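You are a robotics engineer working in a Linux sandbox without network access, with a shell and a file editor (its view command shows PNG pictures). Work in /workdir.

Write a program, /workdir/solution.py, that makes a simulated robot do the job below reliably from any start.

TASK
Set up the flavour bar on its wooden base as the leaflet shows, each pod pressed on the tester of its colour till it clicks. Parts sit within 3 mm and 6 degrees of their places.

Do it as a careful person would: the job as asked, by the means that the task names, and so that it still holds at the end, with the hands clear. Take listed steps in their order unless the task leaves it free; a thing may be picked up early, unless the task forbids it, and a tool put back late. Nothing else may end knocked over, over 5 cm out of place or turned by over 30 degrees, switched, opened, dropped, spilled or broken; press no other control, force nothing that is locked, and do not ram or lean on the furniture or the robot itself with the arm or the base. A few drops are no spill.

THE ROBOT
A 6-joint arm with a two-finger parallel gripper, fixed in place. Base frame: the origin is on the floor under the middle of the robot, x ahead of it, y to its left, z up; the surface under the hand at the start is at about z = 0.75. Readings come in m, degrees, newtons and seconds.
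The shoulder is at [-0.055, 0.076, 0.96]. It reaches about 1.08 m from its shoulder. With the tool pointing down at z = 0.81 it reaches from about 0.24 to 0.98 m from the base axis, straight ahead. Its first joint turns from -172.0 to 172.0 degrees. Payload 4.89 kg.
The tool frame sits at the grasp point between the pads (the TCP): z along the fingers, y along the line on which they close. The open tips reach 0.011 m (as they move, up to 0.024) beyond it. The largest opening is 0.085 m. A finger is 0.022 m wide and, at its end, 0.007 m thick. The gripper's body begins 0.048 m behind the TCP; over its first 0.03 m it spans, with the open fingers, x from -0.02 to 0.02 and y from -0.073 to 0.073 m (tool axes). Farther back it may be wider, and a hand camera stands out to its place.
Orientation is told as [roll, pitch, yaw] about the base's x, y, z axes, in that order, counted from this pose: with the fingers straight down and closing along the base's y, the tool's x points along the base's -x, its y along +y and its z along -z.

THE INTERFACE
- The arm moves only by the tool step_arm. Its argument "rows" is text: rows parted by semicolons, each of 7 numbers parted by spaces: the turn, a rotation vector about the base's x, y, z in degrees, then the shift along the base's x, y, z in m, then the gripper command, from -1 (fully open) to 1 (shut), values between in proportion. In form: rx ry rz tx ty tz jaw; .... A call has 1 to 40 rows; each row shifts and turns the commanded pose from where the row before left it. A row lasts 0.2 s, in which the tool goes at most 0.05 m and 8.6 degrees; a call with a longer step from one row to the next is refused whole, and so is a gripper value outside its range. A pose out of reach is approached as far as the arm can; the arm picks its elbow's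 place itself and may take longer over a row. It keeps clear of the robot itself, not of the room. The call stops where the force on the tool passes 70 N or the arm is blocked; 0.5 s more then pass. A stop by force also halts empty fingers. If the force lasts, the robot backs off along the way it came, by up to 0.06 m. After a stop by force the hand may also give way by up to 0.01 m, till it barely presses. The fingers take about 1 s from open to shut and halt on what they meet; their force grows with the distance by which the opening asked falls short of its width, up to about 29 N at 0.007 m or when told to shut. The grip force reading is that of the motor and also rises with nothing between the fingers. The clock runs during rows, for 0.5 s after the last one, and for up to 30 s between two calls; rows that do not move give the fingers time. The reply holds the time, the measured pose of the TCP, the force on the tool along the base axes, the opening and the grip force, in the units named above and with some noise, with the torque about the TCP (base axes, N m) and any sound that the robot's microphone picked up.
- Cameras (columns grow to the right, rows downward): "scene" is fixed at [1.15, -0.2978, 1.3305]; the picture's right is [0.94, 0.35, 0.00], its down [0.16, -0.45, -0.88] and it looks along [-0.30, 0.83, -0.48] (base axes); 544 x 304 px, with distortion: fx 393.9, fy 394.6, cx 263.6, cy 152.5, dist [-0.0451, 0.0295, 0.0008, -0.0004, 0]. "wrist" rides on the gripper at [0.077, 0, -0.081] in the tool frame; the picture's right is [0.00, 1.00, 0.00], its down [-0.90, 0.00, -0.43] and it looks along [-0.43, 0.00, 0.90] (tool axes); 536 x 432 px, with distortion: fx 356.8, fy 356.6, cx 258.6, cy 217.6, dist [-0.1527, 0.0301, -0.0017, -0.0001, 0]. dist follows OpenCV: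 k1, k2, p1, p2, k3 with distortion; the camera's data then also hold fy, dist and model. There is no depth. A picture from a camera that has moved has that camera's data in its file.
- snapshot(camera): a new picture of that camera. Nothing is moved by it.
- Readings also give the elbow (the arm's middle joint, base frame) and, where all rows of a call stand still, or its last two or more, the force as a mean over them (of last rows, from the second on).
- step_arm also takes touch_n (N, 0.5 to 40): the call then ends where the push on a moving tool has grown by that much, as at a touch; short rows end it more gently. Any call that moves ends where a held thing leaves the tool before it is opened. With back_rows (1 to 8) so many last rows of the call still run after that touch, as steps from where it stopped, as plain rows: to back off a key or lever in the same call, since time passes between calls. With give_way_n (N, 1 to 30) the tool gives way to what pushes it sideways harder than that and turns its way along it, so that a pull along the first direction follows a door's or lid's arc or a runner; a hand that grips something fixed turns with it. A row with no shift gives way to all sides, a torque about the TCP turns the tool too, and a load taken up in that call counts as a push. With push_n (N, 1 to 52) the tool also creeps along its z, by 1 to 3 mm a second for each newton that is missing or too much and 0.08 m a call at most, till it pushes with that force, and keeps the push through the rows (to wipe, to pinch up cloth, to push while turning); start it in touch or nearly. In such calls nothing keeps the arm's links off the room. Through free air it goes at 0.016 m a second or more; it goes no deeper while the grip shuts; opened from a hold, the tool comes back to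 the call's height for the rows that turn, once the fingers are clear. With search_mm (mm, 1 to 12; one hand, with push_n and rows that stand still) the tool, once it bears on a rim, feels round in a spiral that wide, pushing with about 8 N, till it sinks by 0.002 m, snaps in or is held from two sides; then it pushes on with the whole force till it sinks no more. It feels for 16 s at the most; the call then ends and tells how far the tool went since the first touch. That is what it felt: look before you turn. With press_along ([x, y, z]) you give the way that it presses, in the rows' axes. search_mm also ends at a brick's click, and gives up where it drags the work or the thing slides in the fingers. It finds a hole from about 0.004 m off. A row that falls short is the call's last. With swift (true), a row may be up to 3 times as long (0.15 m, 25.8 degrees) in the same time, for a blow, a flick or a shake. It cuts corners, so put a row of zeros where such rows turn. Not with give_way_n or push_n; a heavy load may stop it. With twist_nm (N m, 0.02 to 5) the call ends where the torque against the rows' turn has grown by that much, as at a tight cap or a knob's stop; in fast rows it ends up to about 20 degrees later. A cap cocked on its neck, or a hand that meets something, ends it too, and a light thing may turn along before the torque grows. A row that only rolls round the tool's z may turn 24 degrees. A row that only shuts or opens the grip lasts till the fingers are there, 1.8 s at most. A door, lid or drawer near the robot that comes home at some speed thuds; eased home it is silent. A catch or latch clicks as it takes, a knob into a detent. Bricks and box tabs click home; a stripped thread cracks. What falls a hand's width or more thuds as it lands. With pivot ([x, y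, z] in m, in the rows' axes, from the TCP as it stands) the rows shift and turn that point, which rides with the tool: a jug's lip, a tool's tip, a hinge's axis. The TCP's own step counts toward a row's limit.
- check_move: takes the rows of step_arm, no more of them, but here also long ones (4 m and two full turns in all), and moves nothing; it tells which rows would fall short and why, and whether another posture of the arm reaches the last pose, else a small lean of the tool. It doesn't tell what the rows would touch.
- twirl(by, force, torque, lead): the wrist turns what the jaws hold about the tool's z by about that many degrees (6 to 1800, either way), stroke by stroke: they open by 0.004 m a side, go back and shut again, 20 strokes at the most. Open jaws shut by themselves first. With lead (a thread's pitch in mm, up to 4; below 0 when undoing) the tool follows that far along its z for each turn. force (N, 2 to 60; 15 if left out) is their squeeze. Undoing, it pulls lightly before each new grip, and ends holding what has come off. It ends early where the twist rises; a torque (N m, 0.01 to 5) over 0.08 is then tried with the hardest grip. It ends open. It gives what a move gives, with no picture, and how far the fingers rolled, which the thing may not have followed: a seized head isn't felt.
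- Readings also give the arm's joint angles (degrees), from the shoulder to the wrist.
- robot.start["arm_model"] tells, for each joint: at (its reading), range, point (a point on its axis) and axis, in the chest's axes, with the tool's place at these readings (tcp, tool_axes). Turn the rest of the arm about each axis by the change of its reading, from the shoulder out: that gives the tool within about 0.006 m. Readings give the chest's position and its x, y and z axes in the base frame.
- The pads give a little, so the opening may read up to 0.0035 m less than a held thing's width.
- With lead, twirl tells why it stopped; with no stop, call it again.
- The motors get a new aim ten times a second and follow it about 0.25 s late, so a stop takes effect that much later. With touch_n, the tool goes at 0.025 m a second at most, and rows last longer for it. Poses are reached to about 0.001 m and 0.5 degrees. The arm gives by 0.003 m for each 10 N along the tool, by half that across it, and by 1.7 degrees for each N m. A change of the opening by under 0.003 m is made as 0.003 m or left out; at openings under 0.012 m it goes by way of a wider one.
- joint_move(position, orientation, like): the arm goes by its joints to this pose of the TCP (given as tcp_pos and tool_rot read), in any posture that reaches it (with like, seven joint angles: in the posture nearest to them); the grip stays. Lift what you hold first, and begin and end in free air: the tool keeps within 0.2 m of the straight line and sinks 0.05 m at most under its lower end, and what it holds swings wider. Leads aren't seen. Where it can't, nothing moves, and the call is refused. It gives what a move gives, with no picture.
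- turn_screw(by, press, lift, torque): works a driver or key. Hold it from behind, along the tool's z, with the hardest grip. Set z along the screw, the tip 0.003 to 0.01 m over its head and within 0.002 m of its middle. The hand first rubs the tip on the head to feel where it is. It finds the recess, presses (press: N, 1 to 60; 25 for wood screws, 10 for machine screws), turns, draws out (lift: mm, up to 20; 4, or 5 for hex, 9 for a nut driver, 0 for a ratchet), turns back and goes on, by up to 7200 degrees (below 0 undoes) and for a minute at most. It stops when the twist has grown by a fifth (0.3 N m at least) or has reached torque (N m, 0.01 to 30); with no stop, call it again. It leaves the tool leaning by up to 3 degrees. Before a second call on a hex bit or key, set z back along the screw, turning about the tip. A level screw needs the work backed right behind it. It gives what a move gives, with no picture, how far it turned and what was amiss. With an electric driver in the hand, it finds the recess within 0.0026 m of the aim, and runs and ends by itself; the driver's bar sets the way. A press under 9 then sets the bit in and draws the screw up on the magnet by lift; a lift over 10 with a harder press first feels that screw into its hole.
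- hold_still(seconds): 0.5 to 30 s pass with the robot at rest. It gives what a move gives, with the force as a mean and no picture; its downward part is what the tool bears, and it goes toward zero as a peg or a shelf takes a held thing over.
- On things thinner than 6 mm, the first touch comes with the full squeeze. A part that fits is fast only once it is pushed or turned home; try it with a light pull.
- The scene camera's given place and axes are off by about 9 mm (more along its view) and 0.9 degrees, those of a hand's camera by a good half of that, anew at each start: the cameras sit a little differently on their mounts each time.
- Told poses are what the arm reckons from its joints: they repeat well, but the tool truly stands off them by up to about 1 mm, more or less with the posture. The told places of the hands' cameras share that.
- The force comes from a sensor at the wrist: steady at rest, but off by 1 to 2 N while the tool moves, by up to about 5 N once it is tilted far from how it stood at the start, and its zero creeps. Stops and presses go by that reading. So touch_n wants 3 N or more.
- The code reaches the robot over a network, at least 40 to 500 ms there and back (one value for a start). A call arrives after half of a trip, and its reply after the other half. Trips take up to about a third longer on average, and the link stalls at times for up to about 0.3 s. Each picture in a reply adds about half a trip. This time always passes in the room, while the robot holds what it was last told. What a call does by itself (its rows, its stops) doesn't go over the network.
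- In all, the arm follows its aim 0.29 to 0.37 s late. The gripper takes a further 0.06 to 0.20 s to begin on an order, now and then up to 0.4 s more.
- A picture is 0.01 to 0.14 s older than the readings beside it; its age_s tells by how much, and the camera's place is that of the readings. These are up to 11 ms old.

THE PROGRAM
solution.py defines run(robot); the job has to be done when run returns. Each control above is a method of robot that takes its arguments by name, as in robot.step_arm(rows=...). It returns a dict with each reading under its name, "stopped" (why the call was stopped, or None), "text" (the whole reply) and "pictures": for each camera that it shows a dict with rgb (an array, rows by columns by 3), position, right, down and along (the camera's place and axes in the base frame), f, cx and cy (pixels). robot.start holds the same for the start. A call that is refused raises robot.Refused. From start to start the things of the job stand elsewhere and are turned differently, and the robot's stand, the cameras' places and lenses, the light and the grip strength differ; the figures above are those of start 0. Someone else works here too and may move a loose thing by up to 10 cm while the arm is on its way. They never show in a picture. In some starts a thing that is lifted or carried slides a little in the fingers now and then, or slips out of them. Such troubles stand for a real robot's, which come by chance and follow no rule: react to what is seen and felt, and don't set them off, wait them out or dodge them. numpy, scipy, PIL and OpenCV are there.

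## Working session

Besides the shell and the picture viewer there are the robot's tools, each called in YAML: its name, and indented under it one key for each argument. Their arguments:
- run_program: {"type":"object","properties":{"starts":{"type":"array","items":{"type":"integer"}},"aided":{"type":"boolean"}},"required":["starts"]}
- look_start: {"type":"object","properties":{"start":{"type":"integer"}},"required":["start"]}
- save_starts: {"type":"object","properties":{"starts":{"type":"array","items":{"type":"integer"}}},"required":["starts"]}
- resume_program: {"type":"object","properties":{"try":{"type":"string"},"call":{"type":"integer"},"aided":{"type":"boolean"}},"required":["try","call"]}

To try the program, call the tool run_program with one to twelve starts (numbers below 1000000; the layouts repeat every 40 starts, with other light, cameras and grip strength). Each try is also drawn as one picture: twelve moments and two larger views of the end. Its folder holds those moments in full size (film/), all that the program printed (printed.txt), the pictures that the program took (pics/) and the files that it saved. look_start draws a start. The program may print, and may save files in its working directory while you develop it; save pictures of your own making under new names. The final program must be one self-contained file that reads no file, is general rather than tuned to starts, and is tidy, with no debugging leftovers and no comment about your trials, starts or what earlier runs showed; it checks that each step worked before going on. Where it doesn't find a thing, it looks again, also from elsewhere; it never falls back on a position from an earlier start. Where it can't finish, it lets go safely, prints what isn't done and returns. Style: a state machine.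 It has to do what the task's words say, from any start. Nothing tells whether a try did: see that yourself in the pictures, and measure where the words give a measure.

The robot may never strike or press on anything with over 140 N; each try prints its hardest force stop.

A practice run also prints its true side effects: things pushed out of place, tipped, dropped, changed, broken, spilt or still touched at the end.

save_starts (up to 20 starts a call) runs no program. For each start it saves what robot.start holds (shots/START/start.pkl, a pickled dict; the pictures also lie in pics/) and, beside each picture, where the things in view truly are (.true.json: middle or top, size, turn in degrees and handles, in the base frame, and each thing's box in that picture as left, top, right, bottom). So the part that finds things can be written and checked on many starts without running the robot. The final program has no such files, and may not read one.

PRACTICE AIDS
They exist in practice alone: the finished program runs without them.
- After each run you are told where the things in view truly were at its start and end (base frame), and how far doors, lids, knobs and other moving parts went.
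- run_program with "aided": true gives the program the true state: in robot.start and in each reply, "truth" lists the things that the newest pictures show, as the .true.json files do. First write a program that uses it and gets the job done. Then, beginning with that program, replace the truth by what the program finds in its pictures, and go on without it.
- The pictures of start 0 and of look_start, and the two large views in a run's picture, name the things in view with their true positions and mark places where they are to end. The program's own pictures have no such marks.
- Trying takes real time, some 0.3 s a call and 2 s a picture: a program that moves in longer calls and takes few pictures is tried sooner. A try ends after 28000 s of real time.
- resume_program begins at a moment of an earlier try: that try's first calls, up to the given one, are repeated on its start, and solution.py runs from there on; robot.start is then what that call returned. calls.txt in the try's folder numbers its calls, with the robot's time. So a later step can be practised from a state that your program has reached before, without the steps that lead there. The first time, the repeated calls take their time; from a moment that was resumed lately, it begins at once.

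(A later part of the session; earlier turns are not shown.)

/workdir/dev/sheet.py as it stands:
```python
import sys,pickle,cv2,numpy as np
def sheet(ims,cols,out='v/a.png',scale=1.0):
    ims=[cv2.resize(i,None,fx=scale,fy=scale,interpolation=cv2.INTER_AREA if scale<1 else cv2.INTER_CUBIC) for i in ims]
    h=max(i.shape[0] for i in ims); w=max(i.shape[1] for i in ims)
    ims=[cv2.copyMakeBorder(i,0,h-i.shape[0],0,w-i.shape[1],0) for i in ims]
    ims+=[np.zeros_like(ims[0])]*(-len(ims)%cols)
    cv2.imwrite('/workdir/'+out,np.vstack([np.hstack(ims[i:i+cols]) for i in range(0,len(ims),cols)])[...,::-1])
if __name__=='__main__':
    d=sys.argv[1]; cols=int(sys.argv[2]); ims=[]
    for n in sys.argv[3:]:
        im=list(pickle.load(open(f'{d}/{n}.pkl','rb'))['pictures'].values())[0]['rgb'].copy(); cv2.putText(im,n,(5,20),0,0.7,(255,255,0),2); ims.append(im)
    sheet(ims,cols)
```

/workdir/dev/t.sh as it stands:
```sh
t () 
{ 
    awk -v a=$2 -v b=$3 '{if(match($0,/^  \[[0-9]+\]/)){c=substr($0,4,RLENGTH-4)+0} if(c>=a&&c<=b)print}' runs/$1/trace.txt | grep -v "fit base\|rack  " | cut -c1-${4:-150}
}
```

View /workdir/runs/027_start73/film.png

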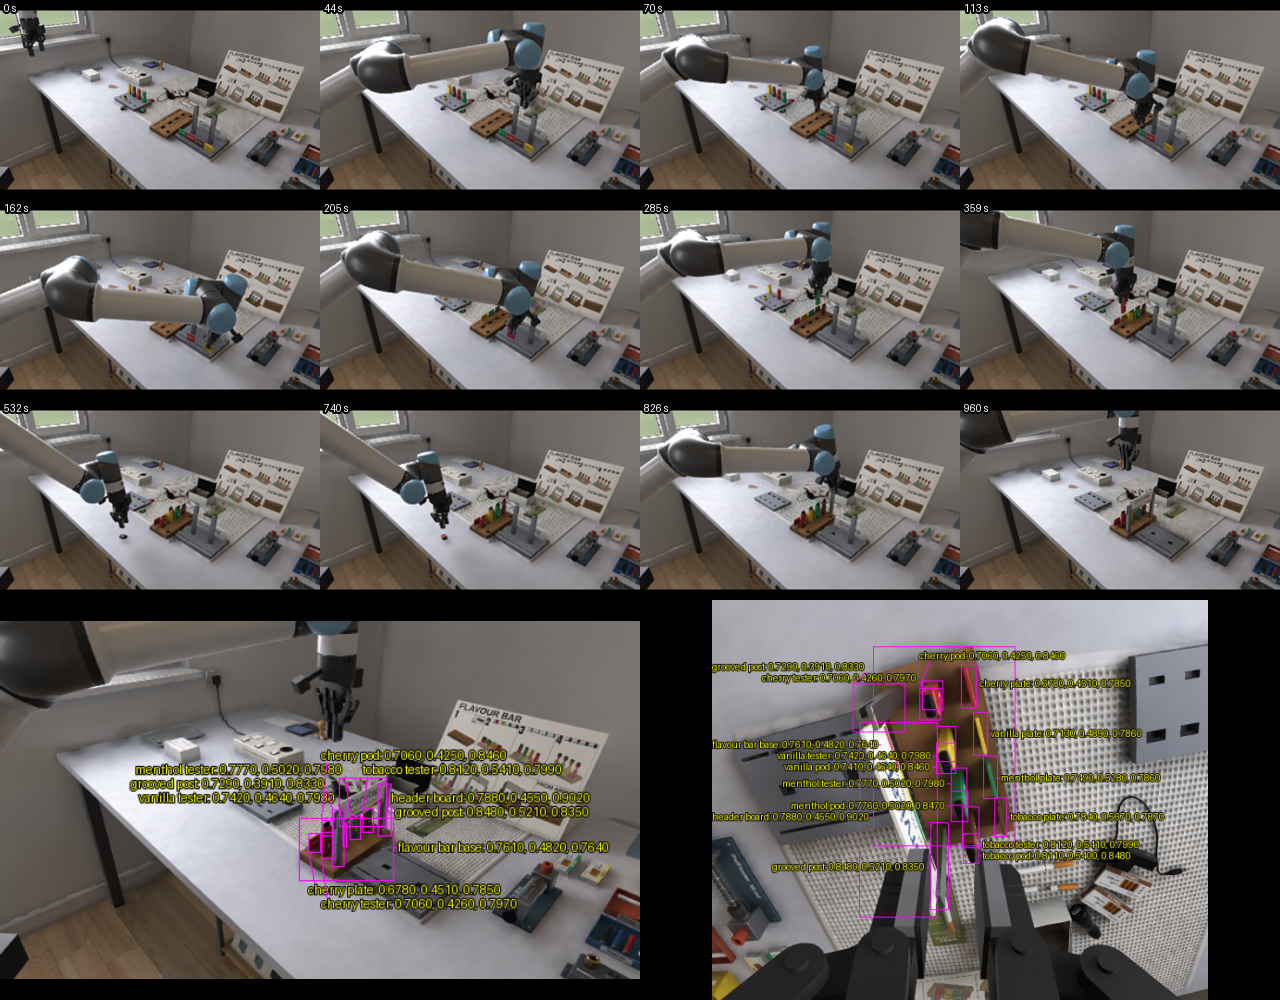

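```bash
cd /workdir; ls runs/027_start73/pics | tail -6; cat dev/pics.py | head -30; . dev/t.sh; grep -n "flip" runs/027_start*/trace.txt | grep "goal base" | awk '{print $1}' | cut -d: -f1 | sort | uniq -c | head -20
```

```text
478_wrist.json
478_wrist.png
480_wrist.json
480_wrist.png
482_wrist.json
482_wrist.png
"""pics.py RUNDIR cols scale call.. : the snapshots at or after these calls"""
import sys,pickle,cv2,numpy as np
sys.path.insert(0,'/workdir/dev')
from sheet import sheet
log=pickle.load(open(sys.argv[1]+'/rec.pkl','rb')); ims=[]; z=float(sys.argv[3])
for c in map(int,sys.argv[4:]):
    i=next(i for i in range(c,len(log)) if log[i][0]=='snapshot'); im=cv2.resize(log[i][2]['pictures']['wrist']['rgb'],None,fx=z,fy=z,interpolation=cv2.INTER_AREA); im=(255*(im/255.)**0.75).astype(np.uint8)
    cv2.putText(im,str(i),(3,16),0,0.55,(255,0,0),2); ims.append(im)
sheet(ims,int(sys.argv[2]))
      2 runs/027_start57/trace.txt
      2 runs/027_start58/trace.txt
      2 runs/027_start60/trace.txt
      2 runs/027_start63/trace.txt
      2 runs/027_start66/trace.txt
      2 runs/027_start69/trace.txt
      2 runs/027_start70/trace.txt
      3 runs/027_start73/trace.txt
```

```bash
cd /workdir; grep -n "REVIEW" runs/027_start57/trace.txt; awk '/REVIEW/{f=1} f' runs/027_start57/trace.txt | cut -c1-150 | head -70
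```

```text
716:  [431] REVIEW 
749:  [442] REVIEW 
  [431] REVIEW 
       fit base           0.77 n574 [-0.2  0.1  0.3  0.1  0.1 -0. ]
       fit tobacco plate  0.79 n41 [-0.2  0.1 -0.5  0.  -0.1 -0.4]
       fit menthol plate  0.89 n41 [-0.   0.2 -0.2 -0.2  0.2 -0. ]
       fit vanilla plate  0.96 n37 [-0.1  0.4 -0.2 -0.7 -0.2  0.2]
       fit cherry plate   0.81 n35 [-0.1  0.4  0.8 -0.4 -0.4 -0.1]
       fit tobacco tester 0.82 n75 [ 0.2 -0.2  0.1 -0.5 -0.5 -0.1]
       fit menthol tester 0.65 n74 [ 0.2 -0.1 -0.8 -0.3  0.2  0.4]
       fit menthol tester 0.63 n76 [ 0.2 -0.2 -0.1 -0.1 -0.1  0.5]
       fit vanilla tester 0.89 n75 [ 0.2 -0.3  0.1 -0.3 -0.2  0.3]
       fit cherry tester  0.45 n51 [-0.1  0.  -1.3 -0.2 -0.4 -0. ]
       fit cherry tester  0.51 n52 [-0.1 -0.  -0.   0.2 -1.9 -0.1]
       fit cherry tester  0.59 n21 [ 0.1  0.   0.   0.1 -0.1  0. ]
       fit cherry tester  0.59 n21 [ 0.1  0.1  0.   0.2 -0.2  0. ]
       fit tobacco pod    0.89 n36 [-0.4  0.1  1.  -0.5 -0.4 -0. ]
       fit menthol pod    0.84 n36 [0.1 0.2 0.9 0.  0.2 0.1]
       fit vanilla pod    0.91 n36 [-0.2  0.1  1.   0.1  0.1  0.3]
       fit cherry pod     0.86 n22 [-0.2  0.4 -1.4 -0.5 -0.3 -0.1]
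       fit post           0.91 n57 [ 0.4 -0.2  0.5  0.1  0.2  0. ]
       fit post           0.69 n41 [-0.2  0.1 -2.4  0.1 -0.5 -0. ]
       fit post           0.70 n41 [-0.1  0.2 -0.   0.1 -0.4 -0. ]
       fit header         0.87 n55 [-0.5  0.5 -0.4 -0.4 -0.5 -0.3]
  [437] LOCATE cherry tester
       fit base           0.75 n569 [-0.1 -0.1  0.2  0.1 -0.  -0.1]
       fit cherry tester  0.75 n43 [-0.   0.1 -0.6 -0.1 -0.2 -0.1]
  [439] PRESS cherry tester
cherry tester: its top can't be reached
  [439] RECOVER cherry tester
  [440] LOCATE cherry tester
       fit base           0.75 n565 [ 0.  -0.1  0.1  0.1 -0.   0. ]
       fit cherry tester  0.66 n43 [0.1 0.  0.3 0.  0.1 0. ]
       fit cherry tester  0.67 n41 [ 0.1  0.   0.   0.2  0.9 -0. ]
  [442] JUDGE cherry tester
  [442] REVIEW 
  [442] RETIRE 
The flavour bar is set up.
calls 444 pics 118 cpu 134 clock 879.7
```

```bash
cd /workdir; export OMP_NUM_THREADS=1; grep -n "REVIEW\|RETIRE" runs/027_start73/trace.txt; grep -B1 "flip" runs/027_start73/trace.txt | cut -c1-140; python dev/pics.py runs/027_start73 3 0.8 425 427 429 2>&1 | tail -1
```

```text
696:  [423] REVIEW 
719:  [429] REVIEW 
720:  [429] RETIRE 
  [19] CHOOSE_GRASP tobacco plate
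       plan cost 3.6 w4 open16 tilt 10/11 lean 0.0 at [-8.4  0.  26.2] goal base flip
--
  [248] CHOOSE_GRASP tobacco pod
       plan cost 4.3 w24 open36 tilt 55/35 lean 0.0 at [ 0.  17.5 17.8] goal tobacco tester flip
--
  [279] CHOOSE_GRASP menthol pod
       plan cost 5.6 w24 open36 tilt 45/45 lean 0.0 at [ 0.  19.6 15. ] goal menthol tester flip
--
  [354] CHOOSE_GRASP post
       plan cost 1.8 w14 open26 tilt 20/21 lean 0.0 at [-4.3  0.  70.6] goal base flip
--
  [403] CHOOSE_GRASP header
       plan cost 4.9 w4 open16 tilt 15/16 lean 2.0 at [-47.9   0.   35.7] goal base flip
```

View /workdir/v/a.png

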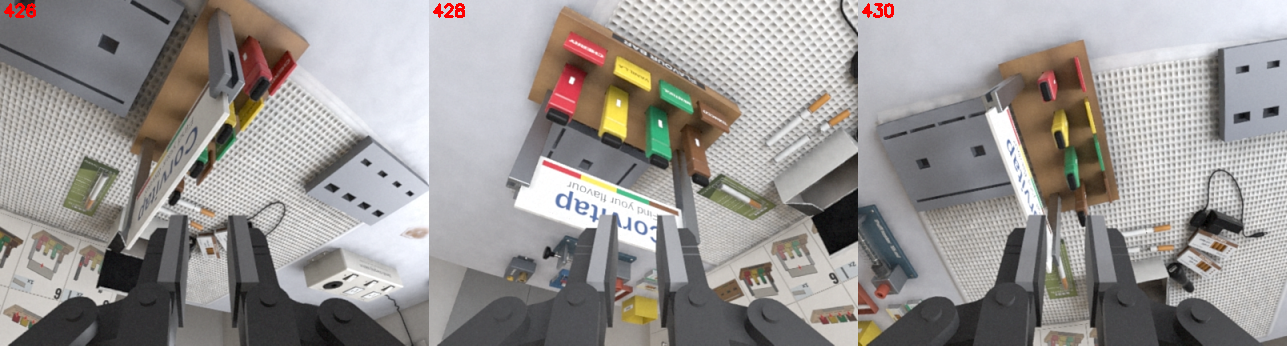

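```bash
cd /workdir; cat dev/plantest.py
```

```text
import sys;sys.path.insert(0,'/workdir')
from sol import *
import json,pickle,time
class R:
    def __init__(s,n): s.start=pickle.load(open(f'/workdir/shots/{n}/start.pkl','rb'))
def world(s):
    j=Job(R(s)); sc=j.scene
    t=json.load(open(f'/workdir/shots/{s}/pics/000_scene.true.json'))['things']; T={x['name']:x for x in t}
    P=lambda n,z=None:shift(*T[n]['centre'][:2],T[n]['centre'][2] if z is None else z)@turn('z',T[n]['yaw'])
    A,B=sc.racks; sc.base.put(P('flavour bar base',0.776))
    A.put(P('cherry tester',0.771)@shift(-0.023,-0.03,0)); B.put(P('header board',0.771)@shift(0,-0.058,0))
    del sc.things[19:]
    def st(p,h,k): sk=[x for x in h.sockets if x.kind==p.kind][k]; p.put(p.seat(sk),h,sk)
    for k,p in enumerate(sc.parts):
        if p.kind=='plate': st(p,B,'mctv'.index(p.name[0]))
        elif p.kind=='tester': st(p,A,'vtcm'.index(p.name[0]))
        elif p.kind=='post': st(p,B,k-12)
        elif p.kind=='header': st(p,B,0)
        elif p.name in T:
            if T[p.name]['tilt']==0: st(p,A,int(round(apply(inv(A.pose),T[p.name]['centre'])[0]/0.046+1.5)))
            else: p.put(P(p.name)@turn('x',T[p.name]['tilt']))
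    return j
def carry(j,p,out):
    pl=j.planner; sc=j.scene; j.part=p; c=sc.base.pose[:3,3]*(1,1,0); spot=c-0.24*unit(c)+UP*TABLE_Z; tag=''
    for n in range(4):
        r=pl.plan(p,j.ends(p))
        if p.socket is None and r is None: r=pl.plan(p,j.other_stops(p,spot))
        if r is None:
            if p.socket is None:
                d=pl.drags(p); tag+='DRAG '
                if d: p.pose=shift(d[0])@p.pose; continue
            tag+='FAIL'; break
        T=leaning(p,r.grasp.lean); tool=T@r.grasp.local; d=p.socket.depth if p.socket else 0; G=r.goal.pose
        a=shift(T[:3,2]*(d+HOVER+0.004) if d else UP*0.015)@tool; sc.hand.put(a); p.put(inv(r.grasp.local),sc.hand)
        path=pl.path(a,shift(way_up(G)*(r.goal.depth+HOVER))@G@r.grasp.local,r.grasp.width,p)
        p.put(*((r.goal.local,r.goal.holder,r.goal.socket) if r.goal.socket else (G,))); home=j.at_home(p)
        if r.cost>2.5 or path is None or not home or tag: tag+='%d/%d%s%s%s(%.0f) '%(tilt_of(-tool[:3,2]),tilt_of(-(G@r.grasp.local)[:3,2]),'' if home else 'R' if r.goal.socket else 'E' if r.goal.depth else 'T','F' if home and r.goal.local[0,0]<0 and p.kind not in('pod','post') else '','NOPATH' if path is None else '',r.cost)
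        if home: break
    else: tag+='LOOP'
    h,sk=j.places[p]; p.put(p.seat(sk),h,sk)
    if tag: out.append(p.name[0]+p.kind[:3]+':'+tag)
if __name__=='__main__':
  for s in map(int,sys.argv[1:]):
    j=world(s); out=[]; t0=time.time()
    for p in sorted(j.scene.parts,key=lambda p:(ORDER.index(p.kind),p.socket is None)):
        if p.known: carry(j,p,out)
    print(s,'%.0fs'%(time.time()-t0),'|'.join(out),flush=True)
```

```bash
cd /workdir; . dev/t.sh; n=$(grep -n "held thing left" runs/027_start66/trace.txt | head -1 | cut -d: -f1); sed -n "$((n-8)),\$p" runs/027_start66/trace.txt | grep -v "fit base\|rack  " | cut -c1-150 | head -120
```

```text
  [390] APPROACH post
       fit post           0.93 n70 [ 0.1  0.   0.  -0.   0.2  0.2]
  [393] GRASP post
       feel 5.0 False left 0.8  F [0.5, -0.3, 0.7]
       grip 18.0
  [396] LIFT post
  [398] CARRY post
     !![398] heard=thud stopped=stopped in row 10: the held thing left the tool; the commanded pose is now the measured one
post: stopped in row 10: the held thing left the tool; the commanded pose is now the measured one
  [399] RECOVER post
  [400] SEARCH post
       seek post False
       seek post True [402.6 704.4 779.2] up [10.  -0.  -0.1] None
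  [412] INSPECT post
       measure post 2 views 0.57/1.06 [399.4 705.  779. ] up [10.  -0.1  0.2]
       measure post 3 views 0.40/1.08 [402.8 708.2 779.1] up [10.  0.  0.]
       seek post True [427.3 912.8 761.2] up [-10.   0.   0.] None
       measure post 3 views 0.65/1.14 [427.6 913.1 760.9] up [-10.   0.  -0.]
post: it is not where it was seen
  [418] RECOVER post
  [419] SEARCH post
       seek post False
       seek post True [403.2 703.5 758.8] up [-10.   -0.   -0.4] None
  [431] INSPECT post
       measure post 2 views 0.61/0.71 [402.5 702.8 754. ] up [-0.1  9.9 -1.1]
       measure post 3 views 0.58/0.64 [402.4 702.8 754. ] up [0.1 9.9 1. ]
       seek post True [402.  703.9 760.4] up [5.1 8.6 0.1] None
       measure post 3 views 0.59/0.65 [402.7 702.4 753. ] up [ -0.  -10.   -0.7]
post: it is not where it was seen
  [437] RECOVER post
  [438] SEARCH post
       seek post True [832.6 640.3 794.9] up [-0.1 -9.1  4.1] None
  [444] INSPECT post
       measure post 2 views 0.43/0.99 [825.3 639.9 801.8] up [ 0.1 -9.4  3.5]
       measure post 3 views 0.46/1.07 [797.5 639.  782.6] up [-9.7 -0.   2.3]
       seek post False
post: it is not where it was seen
  [450] RECOVER post
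  [451] SEARCH post
       seek post False
       seek post True [403.2 704.  779.6] up [-10.   0.  -0.] None
  [463] INSPECT post
       measure post 2 views 0.51/1.11 [399.  704.8 779.9] up [-10.   -0.    0.1]
       measure post 3 views 0.39/1.07 [402.5 707.9 779.2] up [-10.  -0.   0.]
       seek post True [427.4 912.9 760.8] up [10.  -0.   0.1] None
       measure post 3 views 0.64/1.19 [417.9 922.5 760.9] up [10. -0. -0.]
post: it is not where it was seen
  [469] RECOVER post
  [470] SEARCH post
       seek post True [849.8 599.6 812.7] up [-7.7 -0.  -6.4] None
  [476] INSPECT post
       measure post 2 views 0.28/0.94 [844.5 593.  829.1] up [ 0.  0. 10.]
       measure post 3 views 0.32/0.98 [834.8 581.8 828.6] up [ 0.1  0.1 10. ]
       seek post False
post: it is not where it was seen
  [482] RECOVER post
  [483] SEARCH post
       discover base True [603.6 435.6 773.6]
       seek post True [702.4 427.1 829.1] up [-0.  0. 10.] None
  [489] INSPECT post
       measure post 2 views 0.76/1.35 [702.6 427.  829.7] up [-0. -0. 10.]
       measure post 3 views 0.79/1.59 [702.6 427.  829.7] up [-0. -0. 10.]
  [495] CHOOSE_GRASP post
       plan cost 0.0 w18 open30 tilt 0/1 lean 0.0 at [ 0.  0. 72.] goal base 
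  [495] APPROACH post
       fit post           0.93 n86 [ 0.   0.  -0.  -0.1  0.   0.5]
       fit post           0.83 n310 [-0.  -0.   0.1 -0.   0.   0.1]
  [498] GRASP post
       feel 5.0 False left 1.2  F [-0.4, 0.1, 0.7]
       grip 18.0
  [501] LIFT post
  [502] CARRY post
       fit post           0.96 n57 [-0.9  0.1 -0.4  0.   0.3  0. ]
       fit post           0.96 n57 [-0.2  0.1 -3.1  0.   0.1  0. ]
       fit post           0.83 n60 [ 0.3  0.1 -0.1  0.  -1.1  0. ]
       fit post           0.76 n62 [ 0.4 -0.   0.4  0.  -1.7  0. ]
       fit post           0.63 n62 [-0.6 -0.2 -4.2  0.1 -1.5 -0. ]
       fit post           0.95 n58 [ 0.5  0.2 -1.8  0.1 -0.1 -0. ]
  [504] AIM post
       feel 4.0 False left 0.7 short 29.9 of 19.0 F [0.3, -0.3, 0.2]
       fit post           0.99 n58 [ 0.1  0.3 -0.  -0.1 -0.1  0. ]
       fit post           0.99 n58 [ 0.   0.3 -1.9 -0.1 -0.1  0. ]
       fit post           0.83 n59 [-0.4  0.  -2.7 -0.1 -0.5 -0. ]
       fit post           0.74 n57 [ 0.6  0.3  1.7 -0.1 -0.3  0. ]
       fit post           0.75 n55 [-0.4  0.1 -3.2 -0.1 -0.2 -0. ]
       fit post           0.99 n58 [ 1.1  0.3 -1.  -0.  -0.4 -0. ]
  [507] INSERT post
       feel 4.0 True left 7.6 short 1.5 of 19.0 F [-0.1, -0.8, 1.0]
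  [509] RELEASE post
  [511] CHECK post
       fit post           0.91 n69 [-0.1 -0.1  1.4 -0.3 -0.2 -0.1]
  [512] JUDGE post
  [512] LOCATE header
       fit header         0.94 n36 [ 0.  -0.  -0.   0.2  0.   0. ]
  [514] CHOOSE_GRASP header
       plan cost 0.0 w4 open16 tilt 0/1 lean 0.0 at [ 0.   0.  36.5] goal base 
  [514] APPROACH header
       fit header         1.00 n53 [ 0.  -0.4 -0.  -0.3 -0.   0. ]
  [517] GRASP header
       feel 5.0 False left 0.1  F [-0.5, -0.2, 0.6]
       grip 4.0
  [520] LIFT header
  [523] CARRY header
       fit header         1.00 n29 [-0.   0.8  0.   0.  -0.   0.1]
       fit header         1.00 n30 [-0.   0.7  0.4 -0.  -0.3  0.1]
       fit header         1.00 n37 [-0.7  0.6  3.9 -0.1 -1.9  0. ]
  [525] AIM header
       feel 4.0 False left 0.5 short 50.7 of 40.0 F [-0.7, 0.0, 0.2]
       fit header         0.97 n31 [-0.   0.2  0.   0.1 -0.  -0. ]
       fit header         1.00 n30 [-0.   0.   0.2  0.1 -0.1 -0. ]
       fit header         1.00 n30 [-0.   0.   2.4  0.1 -0.3 -0. ]
       fit post           0.27 n83 [ 0.   0.   0.  -0.1  0.1  0. ]
       fit post           0.15 n77 [-0.   0.2 -0.  -2.9  0.4  0.1]
       fit post           0.07 n43 [-0. -0.  0.  0.  0.  0.]
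       fit post           0.24 n27 [-0.1 -0.3 -0.   7.1 -2.5  0. ]
  [528] INSERT header
       feel 4.0 True left 6.9 short 0.8 of 40.0 F [-0.6, -0.5, 0.6]
  [530] RELEASE header
  [532] CHECK header
       fit header         1.00 n49 [ 0.2  0.1 -0.2 -0.2 -0.3 -0.1]
```

```bash
cd /workdir; export OMP_NUM_THREADS=1; python dev/pics.py runs/027_start66 3 0.75 400 402 404 406 408 410 483 485 487 2>&1 | tail -1; cat src/p3x_finder.py
```

```text
# ------------------------------------------------------------------ finding a loose part

CORNERS = np.array(list(itertools.product((-1, 1), repeat=3)))
BOX_EDGES = np.array([(i, j) for i, j in itertools.combinations(range(8), 2) if (CORNERS[i] != CORNERS[j]).sum() == 1])
STRIPE = np.array([[(end * x, 0.0019, end * MARKS["header"][1]) for x in np.linspace(0.069, -0.069, 12)]
                   for end in (1, -1)])  # the flavours' colours along the header, upright and upside down
NEUTRAL = 0.3  # the worth of a spot that is hidden, or that shows a known thing


class Clues:
    """A picture without its distortion, as maps of what speaks for a missing part."""

    TURNS = 16

    def __init__(self, view, part, things):
        self.view, self.eye, self.look = view, view.pose[:3, 3], part.boxes[0].look
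        self.centres = np.array([b.centre - part.boxes[0].centre for b in part.boxes])
        self.halves = np.array([b.size / 2 - 0.2 * b.radius for b in part.boxes])
        K = np.eye(3)
        K[[0, 1], [0, 1]], K[:2, 2] = view.focal, view.centre
        self.matrix = K @ view.pose[:3, :3].T
        self.rgb = np.maximum(cv2.undistort(view.rgb, K, view.distortion), 0)
        self.depth, alike, explained = self.render(things)
        self.colour = likeness(self.rgb, self.look).astype(np.float32)
        self.fillings = np.array([likeness(self.rgb, b.look) for b in part.boxes])
        vivid = self.rgb ** 1.6  # a narrow stripe pales in the blur
        self.flavours = np.array([likeness(vivid, f) for f in FLAVOURS]) if part.kind == "header" else None
        grain, smooth = (cv2.undistort(image, K, view.distortion) for image in (view.grain, view.smooth))
        if self.look == "metal":
            self.fillings *= ramp(cv2.erode(grain, np.ones((3, 3))), 0.07, 0.025)
        else:
            self.fillings[0][alike] *= NEUTRAL
        if part.flavour:
            smooth = 1.0
        ys, xs = np.mgrid[-6:7, -6:7]
        sides = []
        for angle in np.arange(self.TURNS) * 2 * np.pi / self.TURNS:
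            c, s = np.cos(angle), np.sin(angle)
            kernel = np.exp(-0.5 * ((xs * c + ys * s - 1.8) / 0.6) ** 2 - 0.5 * ((ys * c - xs * s) / 2.5) ** 2)
            side = cv2.filter2D(self.rgb, -1, (kernel / kernel.sum()).astype(np.float32))
            sides.append((side, likeness(side, self.look)))
        edges, faint = [], 0.1 if self.look == "metal" else 0.18
        for (outer, beyond), (inner, within) in zip(sides, sides[self.TURNS // 2:] + sides):
            strength = contrast(inner, outer)[0]
            strength = np.maximum(1.3 * strength - cv2.GaussianBlur(strength, (0, 0), 4), 0)  # not shade or weave
            worth = (0.08 + 0.92 * within) * (1 - faint * beyond) * strength ** 2 / (strength ** 2 + faint ** 2)
            worth = np.minimum(worth * (0.15 + 0.85 * smooth), np.where(explained, NEUTRAL, 1)).astype(np.float32)
            edges.append(cv2.GaussianBlur(cv2.dilate(worth, np.ones((2, 2))) / 2 + worth / 2, (0, 0), 0.8))
        self.edges = np.array(edges)

    def project(self, points):
        """Pixels and depths."""
        q = (points - self.eye) @ self.matrix.T
        return q[..., :2] / np.maximum(q[..., 2:], 1e-3), q[..., 2]

    def rays(self, pixels):
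        return np.concatenate([pixels, np.ones_like(pixels[..., :1])], -1) @ np.linalg.inv(self.matrix).T

    def render(self, things):
        """For each pixel: the depth of the known thing there, if it looks like the part, if it has an edge."""
        known = [t for t in things if t.known]
        solids = [(T, half, b.look) for t in known for (T, half), b in zip(t.solids(), t.boxes)]
        solids += [(t.pose @ shift(s.x, s.y, s.z), np.r_[s.mouth, 0.001] / 2, "hole")
                   for t in known for s in t.sockets if s.z < 0.1]
        solids += [(T, half, "hole") for T, half in self.view.hand(0.002)]
        depth, faces = np.full(self.rgb.shape[:2], 9.0), np.zeros(self.rgb.shape[:2], np.uint16)
        for n, (T, half, _) in enumerate(solids):
            corners, distances = self.project(apply(T, CORNERS * half))
            if distances.min() < 0.01:
                continue
            hull = cv2.convexHull(np.rint(corners).astype(np.int32))
            ys, xs = np.nonzero(cv2.fillConvexPoly(np.zeros(faces.shape, np.uint8), hull, 1))
            start, ray = apply(inv(T), self.eye), self.rays(np.c_[xs, ys]) @ T[:3, :3] + 1e-12
            enter = np.minimum((-half - start) / ray, (half - start) / ray)
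            front = enter.max(1) < depth[ys, xs]
            depth[ys[front], xs[front]] = enter.max(1)[front]
            faces[ys[front], xs[front]] = 3 * (n + 1) + enter.argmax(1)[front]
        looks = np.array([""] + [look.replace("wood", "tobacco") for _, _, look in solids])
        alike, holes = ((looks == look).astype(np.uint8)[faces // 3] for look in (self.look, "hole"))
        near = np.ones((3, 3))
        edges = holes + (cv2.morphologyEx(faces, cv2.MORPH_GRADIENT, near) > 0)
        return depth, cv2.dilate(alike, near) > 0, cv2.dilate(edges, near) > 0

    def read(self, maps, layers, pixels, depths):
        x, y = (np.clip(np.rint(pixels[..., k]), 0, self.view.shape[k] - 1).astype(int) for k in (0, 1))
        return np.where(self.view.within(pixels) & (depths < self.depth[y, x] + 0.006), maps[layers, y, x], NEUTRAL)

    def along(self, ends, depths, inside):
        """The mean worth of stretches of outline, given a pixel on the inner side of each."""
        way = ends[..., 1, :] - ends[..., 0, :]
        normals = way[..., ::-1] * (1, -1)
        normals *= np.sign(((ends[..., 0, :] - inside) * normals).sum(-1, keepdims=True))
        turns = np.rint(np.arctan2(normals[..., 1:], normals[..., :1]) * self.TURNS / (2 * np.pi)).astype(int)
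        t = np.linspace(0.1, 0.9, 6)
        return self.read(self.edges, turns % self.TURNS, ends[..., :1, :] + t[:, None] * way[..., None, :],
                         depths[..., :1] + t * np.diff(depths)).mean(-1)

    def either_side(self, ends, depths):
        across = (ends[..., 1, :] - ends[..., 0, :])[..., ::-1] * (1, -1)
        return np.maximum(*(self.along(ends, depths, ends[..., 0, :] + k * across) for k in (1, -1)))

    def lines(self):
        """The straight edges that may belong to the part, by their two ends."""
        detector = cv2.createLineSegmentDetector(cv2.LSD_REFINE_STD)
        found = [detector.detect(np.clip(image, 0, 255).astype(np.uint8))[0]
                 for image in (230 + 110 * np.log(self.rgb.mean(-1) + 0.08), 100 * self.colour)]
        ends = np.concatenate([f.reshape(-1, 2, 2) for f in found if f is not None] + [np.zeros((0, 2, 2))])
        length = np.linalg.norm(ends[:, 1] - ends[:, 0], axis=1)
        merit = (self.either_side(ends, np.zeros((len(ends), 2))) - NEUTRAL) * np.sqrt(length) * (length > 7)
        return ends[np.argsort(-merit)[:min(150, (merit > 0).sum())]]

    def merit(self, poses):
        """How well the part would suit the picture with its main box at each of the poses."""
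        R, middle, half = poses[:, :3, :3], poses[:, :3, 3], self.halves[0]
        corners, depths = self.project(middle[:, None] + (CORNERS * half) @ R.transpose(0, 2, 1))
        eye = np.einsum("ni,nij->nj", self.eye - middle, R)
        borders = (CORNERS[BOX_EDGES].sum(1) / 2 * eye[:, None] > half).sum(-1) == 1
        chosen = np.argsort(~borders, axis=1)[:, :6]
        rows = np.arange(len(poses))[:, None]
        ends, end_depths = (a[rows[..., None], BOX_EDGES[chosen]] for a in (corners, depths))
        weights = borders[rows, chosen] * np.sqrt(np.linalg.norm(ends[:, :, 1] - ends[:, :, 0], axis=-1)) + 1e-6
        rim = (self.along(ends, end_depths, corners.mean(1, keepdims=True)) * weights).sum(1) / weights.sum(1)
        spots = np.concatenate([CORNERS * half * 0.3] + [c + CORNERS * h * 0.7 for c, h in zip(self.centres, self.halves)])
        pixels, depths = self.project(middle[:, None] + spots @ R.transpose(0, 2, 1))
        rays, fronts = (spots - eye[:, None]).transpose(2, 0, 1) + 1e-12, []
        for centre, size in zip(self.centres, self.halves):
            a, b = ((centre + k * size - eye).T[..., None] / rays for k in (-1, 1))
            enter = np.minimum(a, b).max(0)
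            fronts.append(np.where(enter < np.maximum(a, b).min(0), enter, 9.0))
        filled = self.read(self.fillings, np.argmin(fronts, 0), pixels, depths * np.min(fronts, 0)).mean(1)
        if self.flavours is not None:
            return 0.5 * rim + 0.12 * filled + 0.38 * self.striped(poses, eye)
        share = 0.3 if len(fronts) == 1 else 0.55
        return (1 - share) * rim + share * filled

    def striped(self, poses, eye):
        """How well the header's stripe shows on the face that is turned to the eye."""
        facing = poses[:, :3, :3] * np.c_[np.sign(eye[:, [1, 1]]), np.ones(len(eye))][:, None]
        pixels, depths = self.project(poses[:, None, None, :3, 3] + STRIPE @ facing.transpose(0, 2, 1)[:, None])
        shown = self.read(self.flavours, np.arange(12) // 3, pixels, depths).mean(-1).max(-1)
        return NEUTRAL + (shown - NEUTRAL) * ramp(abs(unit(eye)[:, 1]), 0.1, 0.3)


def space_lines(clues, longest):
    """Edges that the pictures agree on, by their two ends in space."""
    lines = [c.lines() for c in clues]
    found = []
    for (a, seen_a), (b, seen_b) in itertools.permutations(zip(clues, lines), 2):
        rays, sight = a.rays(seen_a), b.rays(seen_b)
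        planes = np.cross(sight[:, 0], sight[:, 1])
        reach = (planes @ (b.eye - a.eye))[None, :, None] / (np.einsum("aek,bk->abe", rays, planes) + 1e-12)
        ends = a.eye + reach[..., None] * rays[:, None]
        way = seen_b[:, 1] - seen_b[:, 0]
        share = ((b.project(ends)[0] - seen_b[:, :1]) * way[:, None]).sum(-1) / (way ** 2).sum(-1)[:, None]
        overlap = np.minimum(share.max(-1), 1) - np.maximum(share.min(-1), 0)
        length = np.linalg.norm(ends[:, :, 1] - ends[:, :, 0], axis=-1)
        found.append(ends[(overlap > 0.5 * np.maximum(np.ptp(share, axis=-1), 0.6)) & (length < 1.1 * longest)
                          & (abs(ends[..., 2] - TABLE_Z - 0.1) < 0.106).all(-1)])
    ends = np.concatenate(found)
    length = np.linalg.norm(ends[:, 1] - ends[:, 0], axis=1)
    merit = (np.mean([c.either_side(*c.project(ends)) for c in clues], 0) - NEUTRAL) * np.sqrt(length)
    return ends[np.argsort(-merit)[:120]]


def boxes_along(ends, half):
    """The poses in which a box has one of its edges on a line."""
    poses = []
    length, middle = np.linalg.norm(ends[1] - ends[0]), ends.mean(0)
    rolls = np.radians(np.arange(0, 360, 10))[:, None]
    for k, sign in itertools.product(np.nonzero(2 * half > max(0.85 * length, 0.008))[0], (1, -1)):
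        way = sign * unit(ends[1] - ends[0])
        level = unit(np.cross(way, UP + 1e-6))
        first = level * np.cos(rolls) + np.cross(way, level) * np.sin(rolls)
        R = np.roll(np.stack([way + 0 * first, first, np.cross(way, first)], -1), k, -1)
        spare = half[k] - length / 2
        for slide in (0, spare, -spare) if spare > 0.002 else (0,):
            T = np.tile(np.eye(4), (len(R), 1, 1))
            T[:, :3, :3], T[:, :3, 3] = R, middle + slide * way - R @ (half * (np.arange(3) != k))
            poses.append(T)
    return poses


def sightings(views, part, things, count=8):
    """The likeliest poses of a loose part, however it stands, lies or leans."""
    clues = [Clues(view, part, things) for view in views]
    half = clues[0].halves[0]
    holders = [t.solids()[0] for t in things if t.kind in HOLDERS and t.known]
    random = np.random.default_rng(0)

    def merit(poses):
        corners = poses[:, None, :3, 3] + np.r_[CORNERS * half, [(0, 0, 0)]] @ poses[:, :3, :3].transpose(0, 2, 1)
        gap = corners[..., 2].min(1) - TABLE_Z - MAT / 2
        for T, size in holders:
            local = apply(inv(T), corners)
            local[..., :2] = abs(local[..., :2])
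            gap = np.minimum(gap, (local - size).max(-1).min(-1))
        return np.mean([c.merit(poses) for c in clues], 0) - 0.15 * ramp(abs(gap), 0.003, 0.014)

    def distinct(poses, merits, most):
        kept, outlines = [], []
        for k in np.argsort(-merits)[:3000]:
            corners = apply(poses[k], CORNERS * half)
            if not kept or np.linalg.norm(np.array(outlines)[:, :, None] - corners, axis=-1).min(1).max(1).min() > 0.005:
                kept.append(k)
                outlines.append(corners)
            if len(kept) == most:
                break
        return poses[kept], merits[kept]

    seeds = [T for ends in space_lines(clues, 2 * half.max()) for T in boxes_along(ends, half)]
    if not seeds:
        return []
    poses = np.concatenate(seeds)
    poses = poses[poses[:, 2, 3] - abs(poses[:, 2, :3]) @ half > TABLE_Z - 0.008]
    poses, _ = distinct(poses, merit(poses), 60)
    arms = np.hypot(np.roll(half, 1), np.roll(half, 2))
    for size in (0.003, 0.002, 0.0015, 0.001, 0.001, 0.0007, 0.0005):
        steps = random.normal(size=(60, 6)) * size * (random.random((60, 6)) < 0.5) * np.r_[1, 1, 1, np.degrees(1 / arms)]
        trials = poses[:, None] @ np.array([np.eye(4)] + [twist(s) for s in steps])
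        merits = merit(trials.reshape(-1, 4, 4)).reshape(len(poses), -1)
        poses, merits = trials[np.arange(len(poses)), merits.argmax(1)], merits.max(1)
    return [(m, T @ shift(-part.boxes[0].centre)) for T, m in zip(*distinct(poses, merits, count))]


def right_way_up(view, part, things):
    """Above zero if the part's print or groove shows where it should, below if at the other end."""
    if part.kind not in MARKS:
        return 0.0
    face, height = MARKS[part.kind]
    eye = apply(inv(part.pose), view.pose[:3, 3])
    points = np.zeros((2, 31, 3))
    points[..., face] = np.sign(eye[face]) * part.size[face] / 2
    points[..., 1 - face] = np.linspace(-0.33, 0.33, 31) * part.size[1 - face]
    points[..., 2] = [[height], [-height]]
    world = apply(part.pose, points)
    pixels = view.project(world)
    others = [s for t in things if t.known and t is not part for s in t.solids()]
    seen = view.within(pixels).all(0) & ~view.hidden(world.reshape(-1, 3), others + view.hand()).reshape(2, -1).any(0)
    if seen.mean() < 0.6:
        return 0.0
    marked, plain = np.log(np.maximum(view.sample(pixels)[:, seen], 0) + 0.1).std(1).mean(-1)
    return float((marked - plain) * ramp(abs(unit(eye)[face]), 0.2, 0.5))
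```

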